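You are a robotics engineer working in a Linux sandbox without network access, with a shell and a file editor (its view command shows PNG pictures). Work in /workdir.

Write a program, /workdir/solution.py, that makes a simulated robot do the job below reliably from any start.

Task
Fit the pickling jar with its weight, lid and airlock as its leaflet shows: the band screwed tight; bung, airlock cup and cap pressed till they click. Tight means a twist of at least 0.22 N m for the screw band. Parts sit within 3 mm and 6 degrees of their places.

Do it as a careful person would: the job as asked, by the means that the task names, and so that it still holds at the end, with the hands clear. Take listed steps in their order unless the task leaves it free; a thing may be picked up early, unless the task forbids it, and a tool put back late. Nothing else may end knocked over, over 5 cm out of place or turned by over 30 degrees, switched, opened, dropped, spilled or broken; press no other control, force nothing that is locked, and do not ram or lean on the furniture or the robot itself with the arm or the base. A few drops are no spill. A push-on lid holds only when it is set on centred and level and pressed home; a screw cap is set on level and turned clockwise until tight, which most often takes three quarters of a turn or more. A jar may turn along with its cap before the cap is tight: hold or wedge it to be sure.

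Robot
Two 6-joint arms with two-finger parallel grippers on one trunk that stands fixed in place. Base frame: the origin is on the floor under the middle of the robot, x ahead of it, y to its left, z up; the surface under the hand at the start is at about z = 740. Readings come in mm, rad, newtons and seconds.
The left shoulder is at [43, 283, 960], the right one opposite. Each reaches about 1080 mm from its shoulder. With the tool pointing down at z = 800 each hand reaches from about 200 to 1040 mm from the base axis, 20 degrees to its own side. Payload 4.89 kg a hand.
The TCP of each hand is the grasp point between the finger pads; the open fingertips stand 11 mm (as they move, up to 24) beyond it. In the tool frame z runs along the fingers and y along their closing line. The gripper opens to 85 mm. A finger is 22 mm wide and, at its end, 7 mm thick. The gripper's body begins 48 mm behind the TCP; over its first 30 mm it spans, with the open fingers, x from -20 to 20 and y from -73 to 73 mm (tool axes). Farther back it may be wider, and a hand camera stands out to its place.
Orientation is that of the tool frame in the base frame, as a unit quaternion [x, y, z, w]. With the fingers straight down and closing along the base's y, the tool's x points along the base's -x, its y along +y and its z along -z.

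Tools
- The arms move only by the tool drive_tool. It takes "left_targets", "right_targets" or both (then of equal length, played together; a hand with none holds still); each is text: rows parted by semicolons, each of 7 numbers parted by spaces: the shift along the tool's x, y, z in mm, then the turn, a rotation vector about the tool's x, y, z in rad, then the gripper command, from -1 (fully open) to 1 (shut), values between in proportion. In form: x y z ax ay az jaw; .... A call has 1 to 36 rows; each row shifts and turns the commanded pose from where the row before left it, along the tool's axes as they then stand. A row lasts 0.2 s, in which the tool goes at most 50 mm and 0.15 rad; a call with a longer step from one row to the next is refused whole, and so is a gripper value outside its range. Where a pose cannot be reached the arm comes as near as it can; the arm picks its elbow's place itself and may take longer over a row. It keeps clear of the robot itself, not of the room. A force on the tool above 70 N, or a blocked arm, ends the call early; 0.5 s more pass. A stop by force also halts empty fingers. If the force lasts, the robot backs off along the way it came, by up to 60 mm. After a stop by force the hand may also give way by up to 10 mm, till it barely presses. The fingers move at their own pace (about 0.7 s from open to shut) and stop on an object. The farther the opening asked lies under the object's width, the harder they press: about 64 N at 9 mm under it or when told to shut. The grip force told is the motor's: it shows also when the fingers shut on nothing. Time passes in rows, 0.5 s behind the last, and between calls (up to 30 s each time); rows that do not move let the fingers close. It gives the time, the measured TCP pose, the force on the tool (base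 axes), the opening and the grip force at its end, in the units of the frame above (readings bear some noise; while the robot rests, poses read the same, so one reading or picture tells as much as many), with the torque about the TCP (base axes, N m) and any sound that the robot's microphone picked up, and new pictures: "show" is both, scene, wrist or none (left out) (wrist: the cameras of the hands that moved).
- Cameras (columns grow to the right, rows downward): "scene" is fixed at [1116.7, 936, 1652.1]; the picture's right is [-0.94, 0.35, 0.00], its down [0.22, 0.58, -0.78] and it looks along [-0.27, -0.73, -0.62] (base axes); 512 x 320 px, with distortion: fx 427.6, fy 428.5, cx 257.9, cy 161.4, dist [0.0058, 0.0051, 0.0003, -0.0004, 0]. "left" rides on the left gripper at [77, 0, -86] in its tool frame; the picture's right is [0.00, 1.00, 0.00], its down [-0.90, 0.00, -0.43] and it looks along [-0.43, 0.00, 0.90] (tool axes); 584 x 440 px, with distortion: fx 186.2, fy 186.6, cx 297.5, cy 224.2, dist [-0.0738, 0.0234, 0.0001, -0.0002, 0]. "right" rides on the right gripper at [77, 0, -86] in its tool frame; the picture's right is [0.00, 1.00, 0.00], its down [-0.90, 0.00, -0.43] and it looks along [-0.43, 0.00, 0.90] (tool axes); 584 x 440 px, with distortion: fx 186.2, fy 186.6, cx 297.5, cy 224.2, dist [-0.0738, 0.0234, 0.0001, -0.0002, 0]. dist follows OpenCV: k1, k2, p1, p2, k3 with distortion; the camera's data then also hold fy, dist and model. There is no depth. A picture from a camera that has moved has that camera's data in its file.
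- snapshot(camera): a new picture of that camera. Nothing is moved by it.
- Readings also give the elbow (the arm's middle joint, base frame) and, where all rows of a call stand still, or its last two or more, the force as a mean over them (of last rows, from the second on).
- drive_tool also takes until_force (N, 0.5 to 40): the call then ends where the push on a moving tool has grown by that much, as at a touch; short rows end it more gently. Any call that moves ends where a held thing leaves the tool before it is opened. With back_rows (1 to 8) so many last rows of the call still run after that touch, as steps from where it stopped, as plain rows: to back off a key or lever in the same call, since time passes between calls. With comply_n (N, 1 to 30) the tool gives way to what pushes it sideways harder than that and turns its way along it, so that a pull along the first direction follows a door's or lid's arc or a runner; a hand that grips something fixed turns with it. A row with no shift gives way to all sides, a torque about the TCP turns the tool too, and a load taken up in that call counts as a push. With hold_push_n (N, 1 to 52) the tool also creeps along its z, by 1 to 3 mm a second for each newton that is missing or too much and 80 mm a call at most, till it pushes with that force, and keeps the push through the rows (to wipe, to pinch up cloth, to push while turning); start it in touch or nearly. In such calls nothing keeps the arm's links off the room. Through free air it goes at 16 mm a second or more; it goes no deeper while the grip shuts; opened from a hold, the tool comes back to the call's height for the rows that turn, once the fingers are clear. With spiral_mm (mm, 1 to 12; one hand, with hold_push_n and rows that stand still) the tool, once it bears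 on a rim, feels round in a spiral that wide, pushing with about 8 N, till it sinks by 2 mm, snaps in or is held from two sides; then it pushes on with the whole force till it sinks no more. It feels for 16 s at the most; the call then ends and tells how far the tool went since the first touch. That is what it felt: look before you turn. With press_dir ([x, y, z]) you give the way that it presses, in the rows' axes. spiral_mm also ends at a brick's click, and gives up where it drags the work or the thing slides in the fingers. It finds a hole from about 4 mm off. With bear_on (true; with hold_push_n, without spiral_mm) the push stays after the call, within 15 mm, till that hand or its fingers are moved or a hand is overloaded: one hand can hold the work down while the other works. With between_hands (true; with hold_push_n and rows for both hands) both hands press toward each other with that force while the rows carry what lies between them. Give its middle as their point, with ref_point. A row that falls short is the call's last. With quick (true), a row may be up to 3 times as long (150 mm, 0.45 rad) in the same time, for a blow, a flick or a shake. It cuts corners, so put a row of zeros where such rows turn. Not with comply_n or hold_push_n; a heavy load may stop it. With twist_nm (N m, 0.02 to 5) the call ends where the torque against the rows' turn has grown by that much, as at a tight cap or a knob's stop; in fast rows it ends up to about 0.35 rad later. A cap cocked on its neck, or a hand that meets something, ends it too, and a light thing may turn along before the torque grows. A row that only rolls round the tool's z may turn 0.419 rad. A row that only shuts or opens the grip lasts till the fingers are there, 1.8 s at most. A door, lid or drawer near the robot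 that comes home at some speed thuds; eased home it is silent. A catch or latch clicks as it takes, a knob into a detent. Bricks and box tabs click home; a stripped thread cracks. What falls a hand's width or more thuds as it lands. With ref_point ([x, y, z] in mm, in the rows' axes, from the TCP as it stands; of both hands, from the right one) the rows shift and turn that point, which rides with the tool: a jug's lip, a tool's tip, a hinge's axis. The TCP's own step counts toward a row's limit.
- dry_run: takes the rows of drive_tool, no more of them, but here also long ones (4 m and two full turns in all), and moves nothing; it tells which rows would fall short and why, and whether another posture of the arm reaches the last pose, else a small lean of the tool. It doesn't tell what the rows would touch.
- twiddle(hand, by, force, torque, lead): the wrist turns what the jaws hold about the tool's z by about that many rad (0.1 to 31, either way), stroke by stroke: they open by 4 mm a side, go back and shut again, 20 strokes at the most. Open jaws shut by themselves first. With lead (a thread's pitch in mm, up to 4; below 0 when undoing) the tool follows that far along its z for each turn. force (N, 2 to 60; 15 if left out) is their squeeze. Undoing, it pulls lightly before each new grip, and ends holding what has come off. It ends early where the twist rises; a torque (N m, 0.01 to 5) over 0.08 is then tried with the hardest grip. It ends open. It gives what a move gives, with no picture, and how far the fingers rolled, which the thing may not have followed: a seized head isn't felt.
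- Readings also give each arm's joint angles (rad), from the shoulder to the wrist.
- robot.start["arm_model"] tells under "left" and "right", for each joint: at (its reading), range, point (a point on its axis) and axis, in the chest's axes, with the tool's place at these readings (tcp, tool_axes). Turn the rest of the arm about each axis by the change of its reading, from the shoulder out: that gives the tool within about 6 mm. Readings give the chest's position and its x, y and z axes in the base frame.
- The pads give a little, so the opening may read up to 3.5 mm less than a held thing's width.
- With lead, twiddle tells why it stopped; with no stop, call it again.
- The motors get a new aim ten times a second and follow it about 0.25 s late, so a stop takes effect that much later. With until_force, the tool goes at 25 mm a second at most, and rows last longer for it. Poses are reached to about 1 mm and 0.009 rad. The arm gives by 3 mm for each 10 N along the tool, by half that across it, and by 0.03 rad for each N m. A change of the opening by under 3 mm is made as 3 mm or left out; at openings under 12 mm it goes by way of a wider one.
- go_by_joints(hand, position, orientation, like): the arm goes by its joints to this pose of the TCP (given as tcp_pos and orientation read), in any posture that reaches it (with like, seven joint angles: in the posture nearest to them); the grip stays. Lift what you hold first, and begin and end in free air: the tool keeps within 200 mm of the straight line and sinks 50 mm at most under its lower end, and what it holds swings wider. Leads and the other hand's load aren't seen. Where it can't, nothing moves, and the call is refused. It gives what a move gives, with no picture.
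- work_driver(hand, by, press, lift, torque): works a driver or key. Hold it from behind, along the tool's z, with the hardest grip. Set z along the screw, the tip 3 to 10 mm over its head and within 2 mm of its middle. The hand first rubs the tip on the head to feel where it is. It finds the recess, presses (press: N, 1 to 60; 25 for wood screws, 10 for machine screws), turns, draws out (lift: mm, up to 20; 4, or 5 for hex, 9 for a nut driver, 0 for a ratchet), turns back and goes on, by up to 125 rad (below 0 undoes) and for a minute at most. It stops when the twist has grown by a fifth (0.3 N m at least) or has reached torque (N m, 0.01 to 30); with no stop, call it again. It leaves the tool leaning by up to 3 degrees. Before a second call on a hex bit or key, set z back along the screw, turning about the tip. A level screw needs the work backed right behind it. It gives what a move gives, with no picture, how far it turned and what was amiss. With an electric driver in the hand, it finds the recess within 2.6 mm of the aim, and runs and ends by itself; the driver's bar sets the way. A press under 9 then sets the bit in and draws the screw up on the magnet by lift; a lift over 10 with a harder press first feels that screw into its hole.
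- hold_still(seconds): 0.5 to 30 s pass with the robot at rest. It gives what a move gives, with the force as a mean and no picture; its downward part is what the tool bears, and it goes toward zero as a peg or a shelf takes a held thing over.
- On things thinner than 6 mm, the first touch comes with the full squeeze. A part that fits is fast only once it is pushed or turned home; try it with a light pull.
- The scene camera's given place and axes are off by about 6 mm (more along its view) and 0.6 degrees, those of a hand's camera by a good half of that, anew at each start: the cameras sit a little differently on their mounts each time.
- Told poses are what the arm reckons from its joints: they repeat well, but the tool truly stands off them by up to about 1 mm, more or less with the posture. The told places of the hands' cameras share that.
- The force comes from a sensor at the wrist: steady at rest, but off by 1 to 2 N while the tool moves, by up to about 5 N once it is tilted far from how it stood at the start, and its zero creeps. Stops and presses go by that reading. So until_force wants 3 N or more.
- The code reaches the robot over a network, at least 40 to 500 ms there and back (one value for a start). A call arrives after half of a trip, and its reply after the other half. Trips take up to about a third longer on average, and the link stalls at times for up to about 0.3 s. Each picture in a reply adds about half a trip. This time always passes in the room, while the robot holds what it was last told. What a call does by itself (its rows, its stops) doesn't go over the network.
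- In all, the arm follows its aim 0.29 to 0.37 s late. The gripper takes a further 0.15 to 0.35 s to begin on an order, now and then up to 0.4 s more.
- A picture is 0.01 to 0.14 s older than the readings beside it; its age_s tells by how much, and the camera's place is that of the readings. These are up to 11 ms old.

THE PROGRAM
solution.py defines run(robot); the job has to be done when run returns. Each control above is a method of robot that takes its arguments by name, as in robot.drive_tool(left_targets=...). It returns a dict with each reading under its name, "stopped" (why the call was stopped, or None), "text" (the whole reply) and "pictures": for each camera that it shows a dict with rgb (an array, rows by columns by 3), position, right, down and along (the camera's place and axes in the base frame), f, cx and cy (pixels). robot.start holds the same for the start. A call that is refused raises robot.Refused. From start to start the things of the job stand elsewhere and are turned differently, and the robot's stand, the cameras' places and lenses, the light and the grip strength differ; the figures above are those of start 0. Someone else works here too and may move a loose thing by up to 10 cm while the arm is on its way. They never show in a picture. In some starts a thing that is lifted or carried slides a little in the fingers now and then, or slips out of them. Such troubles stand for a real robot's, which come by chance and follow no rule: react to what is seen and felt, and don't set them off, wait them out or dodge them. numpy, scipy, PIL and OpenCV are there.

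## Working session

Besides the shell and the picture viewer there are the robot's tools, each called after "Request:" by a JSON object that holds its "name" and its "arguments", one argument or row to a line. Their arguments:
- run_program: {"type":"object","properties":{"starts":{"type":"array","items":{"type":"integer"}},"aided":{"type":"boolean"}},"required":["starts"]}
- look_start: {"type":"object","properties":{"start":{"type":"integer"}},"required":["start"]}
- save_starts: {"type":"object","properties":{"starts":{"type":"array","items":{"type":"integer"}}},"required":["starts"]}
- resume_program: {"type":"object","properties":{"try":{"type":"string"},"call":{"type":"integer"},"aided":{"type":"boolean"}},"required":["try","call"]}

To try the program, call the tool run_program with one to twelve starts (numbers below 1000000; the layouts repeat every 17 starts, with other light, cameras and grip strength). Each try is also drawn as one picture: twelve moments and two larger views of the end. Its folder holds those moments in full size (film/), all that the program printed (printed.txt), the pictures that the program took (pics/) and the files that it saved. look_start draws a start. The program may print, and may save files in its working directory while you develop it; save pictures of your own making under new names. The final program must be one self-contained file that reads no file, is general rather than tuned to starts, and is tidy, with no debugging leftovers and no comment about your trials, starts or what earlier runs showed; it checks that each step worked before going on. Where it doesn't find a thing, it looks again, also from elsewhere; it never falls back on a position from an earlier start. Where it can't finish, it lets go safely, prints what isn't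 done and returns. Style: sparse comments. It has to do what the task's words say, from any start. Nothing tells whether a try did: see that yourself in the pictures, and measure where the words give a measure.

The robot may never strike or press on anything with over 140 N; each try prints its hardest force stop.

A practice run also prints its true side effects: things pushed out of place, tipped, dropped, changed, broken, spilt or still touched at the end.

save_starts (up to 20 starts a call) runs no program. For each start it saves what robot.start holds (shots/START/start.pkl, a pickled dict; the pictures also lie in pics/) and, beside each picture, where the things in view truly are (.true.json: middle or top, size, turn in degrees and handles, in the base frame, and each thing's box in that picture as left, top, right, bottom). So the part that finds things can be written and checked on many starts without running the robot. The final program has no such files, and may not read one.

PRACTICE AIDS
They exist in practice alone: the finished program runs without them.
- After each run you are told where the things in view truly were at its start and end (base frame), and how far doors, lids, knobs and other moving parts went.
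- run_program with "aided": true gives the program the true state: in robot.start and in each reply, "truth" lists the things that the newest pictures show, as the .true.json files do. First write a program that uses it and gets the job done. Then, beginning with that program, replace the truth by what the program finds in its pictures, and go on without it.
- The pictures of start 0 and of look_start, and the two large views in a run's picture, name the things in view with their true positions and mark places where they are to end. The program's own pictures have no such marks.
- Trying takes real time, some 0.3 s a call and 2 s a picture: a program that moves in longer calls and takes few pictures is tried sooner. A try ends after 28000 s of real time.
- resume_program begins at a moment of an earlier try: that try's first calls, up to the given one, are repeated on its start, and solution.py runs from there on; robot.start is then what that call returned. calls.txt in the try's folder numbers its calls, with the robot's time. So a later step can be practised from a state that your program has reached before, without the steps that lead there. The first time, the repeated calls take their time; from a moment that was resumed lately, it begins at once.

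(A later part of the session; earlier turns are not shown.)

```bash
cd /workdir && cat src/g_job.py
```

```text
class Job:
    """The steps of the leaflet."""

    TIGHT, PITCH = 0.36, 4
    STANDING = (0, -10, 10, -20, 20, -30, 30, -40)
    LYING = (-45, -60, -75, -90, 90, 75, 60, 45)
    INVERTED = (-135, 135, -150, 150, -120, 120)
    NUDGES = [(0, 0), (0, 0)] + [(r * np.cos(a), r * np.sin(a)) for r in (1.2, 2.4) for a in np.arange(5) * 0.8 * np.pi]
    STATIONS = [(800, 260, 960, yaw, 0) for yaw in (2.2, 1.1, 0, -1.1, -2.2)]
    STATIONS += [(780, 120, 970, 0, -0.2), (900, 160, 950, 0, 0.35), (780, 410, 950, 0, 0)]

    def __init__(self, robot):
        self.robot, self.reading, self.heard = robot, robot.start, ""
        self.table = Table()
        self.jar, *self.parts = self.table.parts
        self.follower, self.weight, self.lid, self.band, self.bung, self.cup, self.bell, self.cap = self.parts
        self.base = dict(zip(self.parts, [self.jar] * 3 + [self.lid] * 2 + [self.bung] + [self.cup] * 2))
        self.hands = left, right = Hand(self, "left"), Hand(self, "right")
        left.other, right.other = right, left
        self.surveys = 0

    def locate_leaflet(self):
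        """The leaflet is the one tall thing in the arms' way; it is looked for from above."""
        views = {hand: [] for hand in self.hands}
        for y in (330, 250):
            for hand in self.hands:
                hand.move(shifted(hand.pose, UP * max(1080 - hand.pose[2, 3], 0)))
                for x, z, lean in ((720, 1090, -0.15), (860, 1080, 0.15)):
                    hand.move(frame((x, hand.sign * y, z), tool_axes(0, lean)))
                    views[hand].append(hand.look())
            self.table.find_leaflet(sum(views.values(), [View(self.robot.start["pictures"]["scene"])]))
            if self.table.leaflet is not None:
                return views
        raise Trouble("the leaflet is not in sight")

    def survey(self):
        """Looks over the whole table, each time from other places; the first time it also calibrates the cameras."""
        first = self.table.leaflet is None
        views = self.locate_leaflet() if first else {hand: [] for hand in self.hands}
        top = max(part.seat + part.height for part in self.parts[:len(self.table.stack)])
        shift = np.array([(0, 0, 0), (-45, 50, 0), (20, -45, 0)][self.surveys % 3]) + max(top - 920, 0) * UP
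        self.surveys += 1
        for hand in self.hands:
            hand.other.park()
            hand.set_opening(FULL_OPENING)
            for *place, yaw, lean in self.STATIONS:
                pose = frame((place + shift) * [1, hand.sign, 1], tool_axes(hand.sign * yaw, lean))
                if hand.can_stand(pose):
                    hand.travel(pose)
                    views[hand].append(hand.look())
            if first:
                hand.mount = find_mount(views[hand])
        views = [View(v.picture, hand.mount, v.tool, v.bodies) for hand in self.hands for v in views[hand]]
        if first:
            self.table.find_leaflet(views)
        self.table.take_stock(views)

    def inspect(self, hand, part, axes):
        """Measures a part from two sides, if possible with the tool's axes as given; returns the views."""
        views = []
        for side in (-1, 1):
            rays = [(side * u, v, 1) for u, v in ((0.3, -0.35), (0.6, -0.1), (0, -0.5), (0.75, 0.15), (0.6, -0.6))]
            spots = [carry(CAMERA, distance * unit(ray)) for distance in (135, 160, 190, 240) for ray in rays]
            turns = [axes] + [tool_axes(yaw, lean) for lean in (0, -0.4, 0.4) for yaw in (0, 1.6, -1.6, 2.7, -2.7)]
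            poses = np.array([frame(part.top - turn @ spot, turn) for turn in turns for spot in spots])
            clear = hand.can_stand(poses) & (hand.lowest(poses) > part.top[2] + 5)
            if clear.any():
                hand.travel(poses[clear.argmax()])
                views.append(hand.look())
        if not views or not self.table.measure(part, views):
            raise Lost(f"the {part.name} is not where it was")
        return views

    def offset(self, part):
        """How far the part is from the jar's axis."""
        return np.linalg.norm((part.middle - self.jar.top)[:2])

    def is_on(self, part):
        """Whether the part has found its way onto the jar, fastened or not."""
        level = part.tilt < (0.35 if part is self.bung else 0.12)
        return level and self.offset(part) < 6 and part.pose[2, 3] < part.entered + 2.5

    def options(self, hand, part, at, hold, opening):
        """Tool poses all round a part that rests at a pose, and what each costs."""
        poses = at @ np.array([frame(axes=rotation(UP * turn)) for turn in np.arange(36) * np.pi / 18]) @ np.linalg.inv(hold)
        rise = max(part.entry + 22 - at[2, 3], 30) if at[2, 3] > TABLE + 80 else 45
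        path = np.array([shifted(poses, share * rise * UP) for share in (0, 0.4, 1)])
        centres, radii = hand.balls(path, opening)
        room = (self.table.distance(centres, part) - radii).min(-1)
        floor = min(carry(at, part.skin())[:, 2].min(), TRAY_FLOOR)
        height = (centres[0, ..., 2] - np.where(radii > 10, radii + 24, radii)).min(-1) - floor
        (q, *_), reachable = hand.arm.joints(path)
        lean = np.arccos(np.clip(-poses[:, 2, 2], -1, 1))
        cost = 2 * np.maximum(10 - room.min(0), 0) + 0.5 * np.maximum(25 - room[-1], 0) + 30 * self.table.clutter(centres[0], radii)
        cost += 10 * lean * (1 + lean) + 6 * np.maximum(-poses[:, 2, 0], 0) + 25 * abs(poses[:, 2, 1])
        cost += np.linalg.norm(q - hand.joints, axis=1) + 20 * np.maximum(abs(q[:, 4] - np.pi / 2) - 0.8, 0)
        return poses, np.where(reachable.all(0) & (room.min(0) > 0) & (height > 1), cost, np.inf)

    def choose(self, part, grip, leans, hands, then=None):
        """The best hand and its pose at the part; with then, the hold must suit that pose of the part too."""
        least, best = np.inf, None
        for hand in hands:
            for hold in map(grip.hold, leans):
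                poses, cost = self.options(hand, part, part.pose, hold, grip.width + grip.slack)
                if then is not None and cost.min() < least:
                    cost = cost + self.options(hand, part, then, hold, grip.width + 5)[1].min()
                if cost.min() < least:
                    least, best = cost.min(), (hand, poses[cost.argmin()])
        if best is None:
            raise Cramped(f"no hand can get at the {part.name}")
        return best

    def reach_for(self, part, grip, leans, opening, then=None):
        """Brings the best hand over the part; returns it and its pose at the part."""
        hand, pose = self.choose(part, grip, leans, self.hands, then)
        hand.other.park()
        hand.set_opening(opening)
        views = self.inspect(hand, part, pose[:3, :3])
        if self.is_on(part):
            part.pose = frame(part.middle - UP * part.height / 2)
        elif part.top[2] < TABLE + 80:
            self.table.find_sockets(part, views)
        pose = self.choose(part, grip, leans, [hand], then)[1]
        hand.travel(shifted(pose, 30 * UP if pose[2, 3] > TABLE + 80 else 45 * UP))
        return hand, pose

    def grasp(self, part, grip, leans, then=None):
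        """Closes a hand on the part and returns that hand."""
        hand, pose = self.reach_for(part, grip, leans, grip.width + grip.slack, then)
        above = carry(part.pose, part.skin())[:, 2].max() - carry(part.pose, UP * grip.height)[2] + grip.inset + 4
        for gap, pace in ((above, 10), (0, 2.5)):
            if hand.follow([shifted(pose, gap * UP)], pace, until_force=4):
                for side in (-1, 1):
                    self.table.note_bump(carry(pose, (0, side * (hand.opening / 2 + 4), fingertip(hand.opening))))
                raise Trouble(f"the fingers met something at the {part.name}")
            if gap and not self.table.confirm(part, hand.look()):
                raise Trouble(f"the {part.name} has been moved")
        hand.settle(pose)
        hand.tare()
        hand.set_opening(grip.width - 10)
        if not hand.opening + 1.2 < hand.read("grip_width") < grip.width + 2.5:
            raise Trouble(f"the fingers missed the {part.name}")
        hand.grip, hand.hold = grip, np.linalg.inv(hand.pose) @ part.pose
        hand.hold[1, 3] = 0
        return hand

    def pick(self, part, grip, leans, then):
        """Lifts the part in a hold that suits its next pose; returns the hand."""
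        hand = self.grasp(part, grip, leans, then)
        part.pose, hand.sight = hand.pose @ hand.hold, hand.look()
        if not self.table.confirm(part, hand.sight):
            raise Trouble(f"the {part.name} sits badly in the fingers")
        hand.load = part
        hand.move(shifted(hand.pose, 45 * UP), pace=15)
        return hand

    def check_hold(self, hand):
        part, view = hand.load, hand.look(at_load=True)
        if drift(part, hand.hold, hand.sight, view) > 0.9:
            score, hold = match_held(part, hand.hold, view)
            if score < 0.35:
                raise Trouble(f"the {part.name} has slid in the fingers")
            hand.hold, hand.sight = hold, view

    def release(self, hand, part):
        hand.load, part.pose = None, hand.pose @ hand.hold
        hand.set_opening(hand.grip.width + hand.grip.slack)
        hand.move(shifted(hand.pose, UP * (part.height - hand.grip.height + 28)), pace=12)

    def set_down(self, hand, goal):
        """Lowers the load until it rests."""
        poses, cost = self.options(hand, hand.load, goal, hand.hold, hand.grip.width + hand.grip.slack)
        pose = poses[cost.argmin()]
        hand.travel(shifted(pose, 45 * UP))
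        hand.move(shifted(pose, 14 * UP), pace=10)
        hand.shift(-24 * UP, 1.5, until_force=3.5)
        self.release(hand, hand.load)

    def leans(self, part):
        return self.STANDING if part.tilt < 0.6 else self.LYING if part.tilt < 2.5 else self.INVERTED

    def lay_clear(self, part):
        """Moves a part that can't go straight to the jar to a bare spot: upright if it can be, else on its side."""
        spot = self.table.bare_spot(part)
        away = 1 if spot[1] > self.jar.top[1] else -1
        lying = [pose for pose in part.rests if abs(pose[2, 2]) < 0.8]
        lying.sort(key=lambda pose: -away * pose[1, 2])
        upright = part.rests[:1] if part is not self.cup else []
        grip, leans = (Grip(7.4, 4, 5), (-90, 90, -135, 135)) if part is self.cup else (part.grip, self.leans(part))
        for goal in upright + lying[::4]:
            try:
                hand = self.pick(part, grip, leans, shifted(goal, spot))
            except Cramped:
                continue
            return self.set_down(hand, shifted(goal, spot))
        raise Cramped(f"no hand can get at the {part.name}")

    def fetch(self, part, seat):
        for _ in range(2):
            try:
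                return self.pick(part, part.grip, self.leans(part), seat)
            except Cramped:
                self.lay_clear(part)
        return self.pick(part, part.grip, self.leans(part), seat)

    def set_on(self, part):
        """Picks the part up and lowers it onto what is already fitted."""
        below = self.base[part]
        seat = frame((*below.top[:2], part.entered))
        hand = self.fetch(part, seat)
        poses, cost = self.options(hand, part, seat, hand.hold, part.grip.width + 5)
        axes = poses[cost.argmin(), :3, :3]
        spin = axes @ hand.hold[:3, :3]
        self.inspect(hand, below, axes)

        def over(height, nudge=(0, 0)):
            return frame((*(below.top[:2] + nudge), height), spin) @ np.linalg.inv(hand.hold)

        hand.travel(over(part.entry + 22))
        for nudge in self.NUDGES:
            hand.move(over(part.entry + 12, nudge), pace=10)
            self.check_hold(hand)
            hand.settle(over(part.entry + 4, nudge), pace=10)
            hand.shift(UP * (part.seat - part.entry - 7), 1.5, until_force=9 if part is self.bung else 3.5)
            if (hand.pose @ hand.hold)[2, 3] < part.entered:
                break
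        else:
            hand.shift(UP * (part.entry + 22 - (hand.pose @ hand.hold)[2, 3]), 10)
            raise Trouble(f"the {part.name} does not go in")
        self.release(hand, part)
        part.pose = frame((*below.top[:2], part.seat + 2))
        if part is not self.follower:
            self.inspect(hand, part, hand.pose[:3, :3])
            if not self.is_on(part):
                raise Trouble(f"the {part.name} sits askew")

    def centre(self, part):
        """Shuts the fingers on the stem crosswise, then circles it, so that the jar's neck nudges the weight to the middle."""
        hand = self.grasp(self.jar, Grip(10, 130, 3.5, 7), (0,))
        hand.set_opening(17)
        pose = hand.pose @ frame(axes=rotation(np.copysign(np.pi / 2, -hand.arm.inward * hand.joints[5]) * UP))
        pose[:2, 3] = self.jar.top[:2]
        hand.settle(pose)
        hand.set_opening(0)
        hand.move(*[shifted(pose, (2.8 * np.cos(a), 2.8 * np.sin(a), 1.5)) for a in np.arange(14) * np.pi / 6], pace=1.6)
        hand.settle(shifted(pose, 1.5 * UP), 1.6)
        hand.shift(-3 * UP, 1, until_force=3.5)
        hand.set_opening(17)
        hand.move(shifted(hand.pose, 35 * UP), pace=12)
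        self.table.measure(self.jar, self.inspect(hand, part, hand.pose[:3, :3]))
        if self.offset(part) > 2.5:
            raise Trouble(f"the {part.name} is off the middle")

    def click_home(self, hand):
        """Presses down until something clicks, and eases off again."""
        for _ in range(24):
            if "snap" in self.heard or hand.force[2] > 53:
                break
            hand.shift([*np.clip(0.1 * hand.force[:2], -0.4, 0.4), -3], 1.5)
        hand.bear(0)

    def press_top(self, part):
        hand, pose = self.reach_for(part, Grip(0, part.height + 1, 0), (0, -10, 10, -20, 20), 0)
        hand.settle(shifted(pose, 7 * UP), 10)
        hand.tare()
        if not hand.shift(-17 * UP, 1.5, until_force=3.5):
            raise Trouble(f"the fingers missed the {part.name}")
        self.click_home(hand)
        hand.shift(25 * UP, 12)
        self.check_fast(hand, part, "snap" in self.heard)

    def press_held(self, part):
        hand = self.grasp(part, part.grip, (0, -10, 10, -20, 20))
        self.click_home(hand)
        self.release(hand, part)
        self.check_fast(hand, part, "snap" in self.heard)

    def regrip(self, hand, turn):
        """Lets go of the band, turns the wrist and takes hold again at the proper height."""
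        hand.bear(0)
        hand.set_opening(self.band.grip.width + 10)
        hand.shift(UP * (self.band.seat + 2 - (hand.pose @ hand.hold)[2, 3]), 10)
        hand.send([(0, 0, 0, 0, 0, turn / 16)] * (16 if turn else 0))
        hand.tare()
        hand.set_opening(self.band.grip.width - 10)

    def tighten(self, hand):
        """Bears down, so that the jar stays put, and turns in small steps; returns the greatest twist."""
        twist = 0
        for push in (17, 17, 17, 23, 29, 35):
            hand.bear(push)
            hand.send([(0, 0, 0, 0, 0, 0.04), np.zeros(6), np.zeros(6)])
            twist = max(twist, hand.torque[2])
            if twist > self.TIGHT or (push > 17 and twist < 0.13):
                break
        hand.bear(0)
        return twist

    def screw(self, band):
        hand = self.grasp(band, band.grip, (0,))
        twist = 0
        for _ in range(6):
            at = hand.arm.inward * hand.joints[5]
            if at > 2:
                self.regrip(hand, -2.75 - at)
                at = -2.75
            hand.bear(7)
            if hand.send([(0, 0, 0.09 * self.PITCH / (2 * np.pi), 0, 0, 0.09)] * int((2.55 - at) / 0.09), twist_nm=0.1):
                self.regrip(hand, 0)
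                twist = self.tighten(hand)
                if twist > 0.13:
                    break
        hand.bear(0)
        self.release(hand, band)
        self.check_fast(hand, band, twist > 0.28)

    def check_fast(self, hand, part, felt):
        """The click or the twist must have been felt, and the part must be seen level at its height."""
        part.pose = frame((*part.middle[:2], part.seat + 1))
        self.inspect(hand, part, hand.pose[:3, :3])
        if not felt or part.pose[2, 3] > part.seat + 3 or part.tilt > 0.105:
            raise Trouble(f"the {part.name} is not fast")

    def let_go(self):
        """Puts back what is held, opens the fingers and lifts the hands."""
        for hand in self.hands:
            if hand.load:
                self.set_down(hand, hand.load.pose)
            elif hand.pose[2, 3] < 1000:
                if hand.read("grip_force") > 3:
                    hand.set_opening(hand.read("grip_width") + 8)
                hand.shift(45 * UP, 12)

    def search(self, part):
        """Looks on the jar if the part may have ended there, and else over the whole table."""
        if self.jar.pose is not None and (part.pose is None or self.offset(part) < 40):
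            hand = min(self.hands, key=lambda hand: np.linalg.norm(hand.pose[:3, 3] - self.jar.top))
            part.pose = frame((*self.jar.top[:2], part.seat + 6))
            with suppress(Lost):
                self.inspect(hand, part, DOWN)
                return
        part.pose = None
        self.survey()

    def attempt(self, part):
        if part.pose is None or self.jar.pose is None:
            raise Lost(f"the {part.name if part.pose is None else 'jar'} is not in sight")
        if not self.is_on(part):
            self.set_on(part)
        if part is self.weight or (part is self.follower and self.offset(part) > 1.2):
            self.centre(part)
        elif part is self.band:
            self.screw(part)
        elif part in (self.bung, self.cap):
            self.press_top(part)
        elif part is self.cup:
            self.press_held(part)

    def fit(self, part):
        self.heard, lost = "", False
        for count in range(1, 8):
            try:
                if count > 1:
                    self.let_go()
                if lost:
                    self.search(part)
                self.attempt(part)
                self.table.stack.append(part)
                return self.table.place(part, part.pose)
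            except Trouble as trouble:
                print(f"Trying again: {trouble}.")
                lost = isinstance(trouble, Lost) or count % 3 == 0
        raise Trouble(f"the {part.name} could not be fitted")


def run(robot):
    job = Job(robot)
    try:
        job.survey()
        for part in job.parts:
            job.fit(part)
        print("The jar is fitted.")
    except (Trouble, robot.Refused) as trouble:
        missing = ", ".join(part.name for part in job.parts if part not in job.table.stack)
        print(f"Stopped: {trouble}. Not fitted: {missing}.")
        with suppress(Trouble, robot.Refused):
            job.let_go()
    if job.table.leaflet is not None:
        for hand in job.hands:
            with suppress(Trouble, robot.Refused):
                hand.park()
```

```bash
cd /workdir && cat dev/aid2.py dev/fake.py dev/build.sh dev/show.sh dev/dv.py dev/logs.py dev/t_stock.py
```

```text
import pickle,sys,contextlib,time
NAMES={'jar':'pickling jar','follower':'pickle follower','weight':'stone weight','lid':'pickling lid','band':'screw band','bung':'rubber bung','cup':'airlock cup','bell':'airlock bell','cap':'airlock cap'}
class Capped(BaseException): pass
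class Spy:
    CALLS,SECS=1150,1500
    def __init__(s,robot):
        s.r=robot; s.start=robot.start; s.Refused=robot.Refused; s.n=0; s.truth={}; s.log=[]; s.job=None; s.t=0; s.up(robot.start)
        s.keep(robot.start['pictures']['scene'],None,'scene',robot.start)
    def up(s,r):
        for t in r.get('truth') or []: s.truth[t['name']]=t
    def chain(s):
        f=sys._getframe(2); c=[]; part=None
        while f and f.f_code.co_name not in('run','real_run'):
            n=f.f_code.co_name
            if n not in('send','follow','attempt','fit','look','w'): c.append(n)
            if part is None and hasattr(f.f_locals.get('part'),'name') and n!='send': part=f.f_locals['part'].name
            f=f.f_back
        return c,part
    def count(s):
        s.n+=1
        if s.n>s.CALLS or s.t>s.SECS: raise Capped()
    def drive_tool(s,**k):
        s.count(); r=s.r.drive_tool(**k); s.t=r['time_s']; side='left' if 'left_targets' in k else 'right'; c,p=s.chain(); A=np.array
        print('  c%d %.1f %s %s'%(s.n,s.t,side[0],'<'.join(c[:3])),A(r[side+'_tcp_pos']),'F',A(r[side+'_wrist_force']),'T%.2f'%r[side+'_torque'][2],'w%.1f/%.0f'%(r[side+'_grip_width'],r[side+'_grip_force']),'q%.2f'%r[side+'_joint angles'][6],(r['stopped'] or '')[:40],r.get('heard') or '')
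        return r
    def keep(s,p,side,tag,r):
        e=dict(tag=tag,side=side,pic={k:v for k,v in p.items() if k!='rgb'},png=cv2.imencode('.png',p['rgb'])[1],truth=r.get('truth'),all=dict(s.truth),t=s.t,call=s.n)
        if side:
            h=s.job.hands[side=='right']; e.update(pose=h.pose,width=float(h.read('grip_width')),load=h.load and h.load.name,hold=None if h.hold is None else h.hold.copy(),mount=h.mount,poses={q.name:q.pose for q in s.job.table.parts+s.job.table.sockets})
        s.log.append(e)
    def snapshot(s,camera):
        s.count(); r=s.r.snapshot(camera=camera); s.up(r); c,p=s.chain()
        tag={'locate_leaflet':'high','grasp':'approach','pick':'held','check_hold':'over'}.get(c[0],c[0])+(' '+p if p and c[0]!='survey' else '')
        s.keep(r['pictures'][camera],camera,tag,r); t=s.truth.get(NAMES.get(p))
        print('P%d c%d %.1f %s %s'%(len(s.log)-1,s.n,s.t,camera[0],tag),(t['centre'],t['tilt'],t['foot_top_z']) if t and c[0]!='survey' else '',r.get('heard') or '')
        return r
def err(spy,part,pose):
    t=spy.truth.get(NAMES.get(part.name)); m=carry(pose,UP*part.height/2); tilt=np.degrees(angle_between(pose[:3,2],UP))
    return '%s tilt %.0f'%(m.round(1),tilt)+(' ERR %s %.0f'%((m-t['centre']).round(1),tilt-t['tilt']) if t else '')
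real_run=run
def run(robot):
    np.set_printoptions(suppress=True,precision=1,linewidth=200)
    spy=Spy(robot); G=globals(); keep={}
    def wrap(o,n,after):
        f=keep[o if o is not G else None,n]=G[n] if o is G else getattr(o,n)
        def w(*a,**k):
            r=f(*a,**k); after(r,*a); return r
        G.__setitem__(n,w) if o is G else setattr(o,n,w)
    caller=lambda: sys._getframe(3).f_code.co_name
    wrap(Job,'__init__',lambda r,job,_: setattr(spy,'job',job))
    for n in('match_level','match_resting'): wrap(G,n,lambda r,part,*a: caller()!='find' and print('   M',caller(),part.name,'%.2f'%r[0],err(spy,part,r[1])))
    wrap(G,'drift',lambda r,part,hold,a,b: print('   drift %.2f'%r,err(spy,part,b.tool@hold)))
    wrap(G,'match_held',lambda r,part,hold,v: print('   SLID %.2f'%r[0],(r[1]-hold)[:3,3],err(spy,part,v.tool@r[1])))
    wrap(G,'find_mount',lambda r,v: print('   mount',r[:3,3],rotation_vector(r[:3,:3])*1000))
    wrap(Table,'take_stock',lambda r,t,v: [print('   stock',p.name,None if p.pose is None else err(spy,p,p.pose)) for p in t.parts])
    wrap(Job,'fit',lambda r,job,part: print('FITTED',part.name,spy.t))
    end='END'
    with open('log.txt','w') as f, contextlib.redirect_stdout(f):
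        try: real_run(spy)
        except Capped: end='CAPPED'
        except Exception:
            import traceback; end=traceback.format_exc()
        print(end)
    for (o,n),f in keep.items(): G.__setitem__(n,f) if o is None else setattr(o,n,f)
    pickle.dump(spy.log,open('log.pkl','wb'))
    print(' | '.join(l.strip()[14:] if l.startswith('Try') else l.strip() for l in open('log.txt') if l.startswith(('Trying','Stopped','The jar')))[:500],end[-300:],spy.n)
"""Kinematic stand-in for the robot: checks the planner on all layouts."""
import sys,pickle,glob,json,numpy as np,time,io,contextlib
sys.path.insert(0,'/workdir/dev'); exec(open('/workdir/dev/dv.py').read())
class Fake:
    class Refused(Exception): pass
    def __init__(s,n):
        s.start=pickle.load(open(f'/workdir/shots/{n}/start.pkl','rb')); T={}
        for f in glob.glob(f'/workdir/shots/{n}/pics/*.true.json'):
            d=json.load(open(f)); d=d if isinstance(d,list) else d.get('things',d)
            for t in d: T[t['name']]=t
        s.T=T; s.r=dict(s.start); s.rows=s.calls=0; s.tight=99
    def drive_tool(s,left_targets=None,right_targets=None,**k):
        side='left' if left_targets else 'right'; h=s.job.hands[side=='right']; P=h.pose; s.calls+=1
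        for row in (left_targets or right_targets).split(';'):
            v=np.array(row.split(),float); assert np.linalg.norm(v[:3])<=50 and np.linalg.norm(v[3:6])<=(.419 if not v[3:5].any() else .1501),v
            P=P@frame(v[:3],rotation(v[3:6])); s.rows+=1
            if abs(v[5])>.05 and not v[3:5].any() and 870<P[2,3]<900:
                c,rad=h.balls(P,h.opening); s.tight=min(s.tight,(s.job.table.leaflet_distance(c)-rad).min())
        r=dict(s.r); r[side+'_tcp_pos']=P[:3,3]; r[side+'_orientation']=Rotation.from_matrix(P[:3,:3]).as_quat()
        r[side+'_joint angles']=np.insert(h.arm.joints(P)[0],2,0); r[side+'_grip_width']=h.opening+9.5; r[side+'_grip_force']=0; r['stopped']=None; r['heard']='snap'; r['time_s']=s.rows*.2
        if k.get('until_force')==3.5 and h.opening==0 and not h.load: r['stopped']='touch'
        s.r=r; return r
def look(h,at_load=False):
    tag=sys._getframe(1).f_code.co_name
    if tag in('pick','check_hold'):
        P=h.pose; print('  ',tag,(h.load or sys._getframe(1).f_locals['part']).name,h.side,'roll %.0f'%np.degrees(np.arcsin(P[2,1])),'lean %.0f'%np.degrees(np.arcsin(-P[2,0])),'heading %.0f'%np.degrees(np.arctan2(-P[1,0],-P[0,0])),h.joints.round(2))
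    if tag=='inspect':
        part=sys._getframe(1).f_locals['part']; print('   view',part.name,round(np.linalg.norm(carry(h.pose,CAMERA[:3,3])-part.top)))
    return type('V',(),dict(picture=None,tool=None,bodies=None))
Hand.look=look
def leaflet(tb,views):
    t=F.T['pickling leaflet']; tb.leaflet=frame((*t['centre'][:2],TABLE),rotation([0,0,np.radians(t['yaw']-90)]))
def stock(tb,views):
    print('   stations',len(views))
    for p in tb.parts:
        if NAMES[p.name] in F.T: p.pose=true_pose(p,F.T[NAMES[p.name]])
        else: print('TROUBLE unseen',p.name); p.pose=frame((800,0,740))
        if p.name in POSE: p.pose=shifted(frame(axes=rotation(UP*rng.uniform(0,6.3)))@min(p.rests,key=lambda q:abs(np.degrees(np.arccos(q[2,2]))-POSE[p.name])),[*p.middle[:2],carry(p.pose,p.skin())[:,2].min()])
    tb.relief=np.zeros(tb.GRID.shape[:2])
    for n in('jar lid tray','airlock tray'):
        t=F.T.get(n)
        if t: tb.relief+=abs(abs((tb.GRID-[*t['centre'][:2],0])@rotation(UP*np.radians(t['yaw']))).max(-1)-97)<4
Table.find_leaflet=leaflet; Table.take_stock=stock; Table.measure=Table.confirm=lambda *a:True; Table.find_sockets=lambda *a:None
View=lambda *a:None; find_mount=lambda v:np.eye(4); drift=lambda *a:0
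Job.tighten=lambda s,h:1; Job.check_fast=lambda s,h,p,f:s.inspect(h,p,h.pose[:3,:3]); Hand.bear=lambda *a:None
POSE=eval(os.environ.get('POSE','{}')); rng=np.random.default_rng(0)
for n in map(int,sys.argv[2:]):
    F=Fake(n); j=F.job=Job(F); t=time.time(); out=io.StringIO()
    with contextlib.redirect_stdout(out):
        j.survey()
        for p in j.parts:
            try: j.attempt(p)
            except Trouble as e:
                print('TROUBLE',e)
                for h in j.hands: h.load=None; h.shift(60*UP)
                p.pose=frame((*j.jar.top[:2],p.seat))
            j.table.stack.append(p); j.table.place(p,p.pose)
        for h in j.hands: h.park()
    L=out.getvalue().splitlines(); far=[l.split()[1]+l.split()[2] for l in L if ' view' in l and int(l.split()[2])>200]
    print(n,'rows',F.rows,'calls',F.calls,'cpu %.0f'%(time.time()-t),'leaflet %.0f'%F.tight,L[0].split()[1],'picks',sum('pick' in l for l in L),' '.join(far),[l[8:] for l in L if 'TROUBLE' in l])
    for l in L:
        if 'heading' in l and (sys.argv[1]=='v' or sys.argv[1]=='l' and not ('lean 0 ' in l or 'lean -0 ' in l)): print(l)
#!/bin/bash
# usage: build.sh [extra dev files]
cd /workdir; python3 - "$@" <<'P'
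import glob,sys
open('solution.py','w').write('\n\n\n'.join(open(f).read().strip('\n') for f in sorted(glob.glob('src/*.py'))+sys.argv[1:])+'\n')
P
python3 -c "import ast;ast.parse(open('solution.py').read())"
#!/bin/bash
# show.sh run from-regex to-regex : compact log
awk -v a="$2" -v b="$3" '$0~a{p=1} p{print} p&&$0~b&&!($0~a){exit}' /workdir/runs/*$1/log.txt | grep -v -e 'move<travel' -e 'find_sockets' -e ' survey *$' -e 'set_opening<reach' | sed -e 's/  */ /g' -e 's/\[ /[/g' -e 's/ \]/]/g' -e 's/stopped in row.*: the/STOP/' -e 's/ q-*[0-9.]* / /' | cut -c1-140
import sys,glob,numpy as np,cv2,time
sys.path.insert(0,'/workdir/dev')
from logs import load,pic,rgb,sheet,NAMES
exec('\n\n'.join(open(f).read() for f in sorted(glob.glob('/workdir/src/*.py'))))
np.set_printoptions(suppress=True,precision=2,linewidth=200)
def view(e,mount=np.eye(4),load=False): return View(pic(e),mount,e.get('pose'),(gripper_hulls(e['width']) if e['side'] else [])+([carry(e['hold'],P[e['load']].skin())] if load and e.get('load') else []))
def true_pose(part,t):
    tilt=np.radians(t['tilt']); yaw=np.radians(t['yaw'])
    ax=rotation([0,0,yaw])@rotation([tilt,0,0])@UP if t['tilt']>20 else UP
    foot=np.array(t['centre'])-ax*part.height/2
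    if t['tilt']<3: foot[2]=t['foot_top_z'][0]
    return axis_frame(foot,ax)
def truth(e,name,key='truth'):
    T={x['name']:x for x in e['truth']} if key=='truth' else e['all']
    return T.get(NAMES.get(name,name))
def crop(v,part,pose,size=300,draw=True,others=(),span=1.25,dots=None):
    px=v.project(carry(pose,part.skin(24))); c=(px.max(0)+px.min(0))/2; h=max((px.max(0)-px.min(0)).max()/2*span,10); k=size/(2*h)
    A=np.array([[k,0,size/2-k*c[0]],[0,k,size/2-k*c[1]]]); im=cv2.warpAffine(v.rgb,A,(size,size),flags=cv2.INTER_CUBIC).clip(0,255).astype(np.uint8)
    if draw:
        for p in visible_edges(part,pose,v,others)[1]: cv2.circle(im,tuple(np.round(8*(A@[*p,1])).astype(int)),8,(255,0,255),-1,cv2.LINE_AA,3)
    return im
_M={}
def mount(run,side):
    import os,pickle
    f=f'/workdir/v/mount_{run}_{side}.npy'
    if not os.path.exists(f):
        L=load(run); V=[view(e) for e in L if e['tag'] in('survey','start','calib','high') and e['side']==side]
        np.save(f,find_mount(V))
    return np.load(f)
P={p.name:p for p in make_parts()}
import pickle,os
RUNS=[d.split('/')[-2] for d in sorted(glob.glob('/workdir/runs/01[3-9]*/log.pkl')+glob.glob('/workdir/runs/0[2-9]*/log.pkl'))]
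def survey(run):
    L=load(run); S=[]
    for e in L:
        if e['tag'] not in('scene','start','high','survey','calib'): break
        S.append(e)
    return S,[view(e,mount(run,e['side']) if e['side'] else np.eye(4)) for e in S],S[-1]['all']
class Plot:
    def __init__(s,x0,x1,y0,y1,n=520,g=.5):
        s.b=(x0,x1,y0,y1); s.n=n; s.im=np.full((n,n,3),255,np.uint8)
        for v in np.arange(-5,5,g): cv2.line(s.im,s.p(v,y0),s.p(v,y1),(200,)*3 if abs(v)>1e-6 else (0,)*3); cv2.line(s.im,s.p(x0,v),s.p(x1,v),(200,)*3 if abs(v)>1e-6 else (0,)*3)
    def p(s,x,y): x0,x1,y0,y1=s.b; return int((x-x0)/(x1-x0)*s.n),int((y1-y)/(y1-y0)*s.n)
    def dot(s,x,y,c,r=2): cv2.circle(s.im,s.p(x,y),r,c,-1)
COL=dict(jar=(128,128,0),follower=(0,180,0),weight=(0,0,0),lid=(0,220,220),band=(140,70,20),bung=(255,0,0),cup=(255,0,255),bell=(0,0,255),cap=(230,210,0))
import sys,pickle,numpy as np,cv2,glob
NAMES={'jar':'pickling jar','follower':'pickle follower','weight':'stone weight','lid':'pickling lid','band':'screw band','bung':'rubber bung','cup':'airlock cup','bell':'airlock bell','cap':'airlock cap'}
def load(run):
    L=pickle.load(open(glob.glob(f'/workdir/runs/*{run}*/log.pkl')[-1],'rb'))
    return L
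def rgb(e): return cv2.imdecode(e['png'],1)
def pic(e): return dict(e['pic'],rgb=rgb(e))
def sheet(ims,out,cols=6,labels=None):
    h,w=ims[0].shape[:2]; M=np.zeros((h*((len(ims)+cols-1)//cols),w*min(cols,len(ims)),3),np.uint8)
    for j,im in enumerate(ims):
        im=np.ascontiguousarray(im)
        if labels: cv2.putText(im,str(labels[j]),(3,12),0,0.42,(255,0,255),1,cv2.LINE_AA)
        M[h*(j//cols):h*(j//cols+1),w*(j%cols):w*(j%cols+1)]=im
    cv2.imwrite(out,M[...,::-1])
if __name__=='__main__':
    np.set_printoptions(suppress=True,precision=1)
    if sys.argv[1]=='held':
        for run in sys.argv[2:]:
            for i,e in enumerate(load(run)):
                if e.get('load'):
                    t={x['name']:x for x in e['truth']}.get(NAMES[e['load']])
                    if t: print(run,i,e['t'],e['tag'],e['load'],(np.linalg.inv(e['pose'])@[*t['centre'],1])[:3],t['tilt'],e['width'])
    else:
        L=load(sys.argv[2]); x0,y0,x1,y1=map(int,sys.argv[3].split(',')); sc=float(sys.argv[4]); I=list(map(int,sys.argv[6:]))
        sheet([cv2.resize(rgb(L[i])[y0:y1,x0:x1],None,fx=sc,fy=sc,interpolation=cv2.INTER_CUBIC) for i in I],'/workdir/v/m1.png',int(sys.argv[5]),['%d %s'%(i,L[i]['tag']) for i in I])
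exec(open('/workdir/dev/dv.py').read())
LOG=[]; _mr=match_resting
def match_resting(part,*a):
    r=_mr(part,*a); LOG.append((part.name,r[0],carry(r[1],UP*part.height/2))); return r
for run in RUNS[int(sys.argv[1])::int(sys.argv[2])]:
    S,V,T=survey(run); tb=Table(); t0=time.time(); LOG.clear()
    H=[v for e,v in zip(S,V) if e['tag'] in('scene','high')] if '013' not in run else [V[i] for i in(0,3,4,7,8)]
    tb.find_leaflet(H); t=T['pickling leaflet']
    out='%s leaf %s'%(run[-3:],(tb.leaflet[:2,3]-t['centre'][:2]).round().astype(int))
    W=[v for e,v in zip(S,V) if e['tag'] not in('scene','start')]; tb.take_stock(W)
    for p in tb.parts:
        n=p.name; ok=p.pose is not None; tp=true_pose(p,T[NAMES[n]]); c=carry(tp,UP*p.height/2)
        good=[l[1] for l in LOG if l[0]==n and np.linalg.norm(l[2]-c)<8]; bad=[l[1] for l in LOG if l[0]==n and np.linalg.norm(l[2]-c)>=8]
        err=np.linalg.norm(p.middle-c) if ok else -1; ang=np.degrees(angle_between(p.pose[:3,2],tp[:3,2])) if ok else 0
        out+=('' if max(good+[0])>.65 else ' |%s %.0f/%.0f'%(n[:3],100*max(good+[0]),100*max(bad+[0])))+(' %sERR%.0f,%.0f'%(n[:3],err,ang) if not(0<=err<4 and ang<6) else '')
    t=T['airlock tray']; R=rotation(UP*np.radians(t['yaw']))
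    for k,off in enumerate(([48,48,0],[-48,-47,0])):
        c=np.array([*t['centre'][:2],746])+R@off; q=Part('q',None,[(0,0),(1,0),(1,1)]); q.pose=frame(c+[25,20,0]); LOG.clear()
        near=sorted(W,key=lambda v: np.linalg.norm(v.pose[:3,3]-c)-500*v.shows(c+lattice((1,1,0),30)).mean())[:2]
        tb.find_sockets(q,near); out+=' |S'+' '.join('%.0f@%.0f'%(100*l[1],np.linalg.norm((l[2]-c)[:2])) for l in LOG)
    print(out,'heap',len(tb.heaps),'%.0fs'%(time.time()-t0),flush=True)
```

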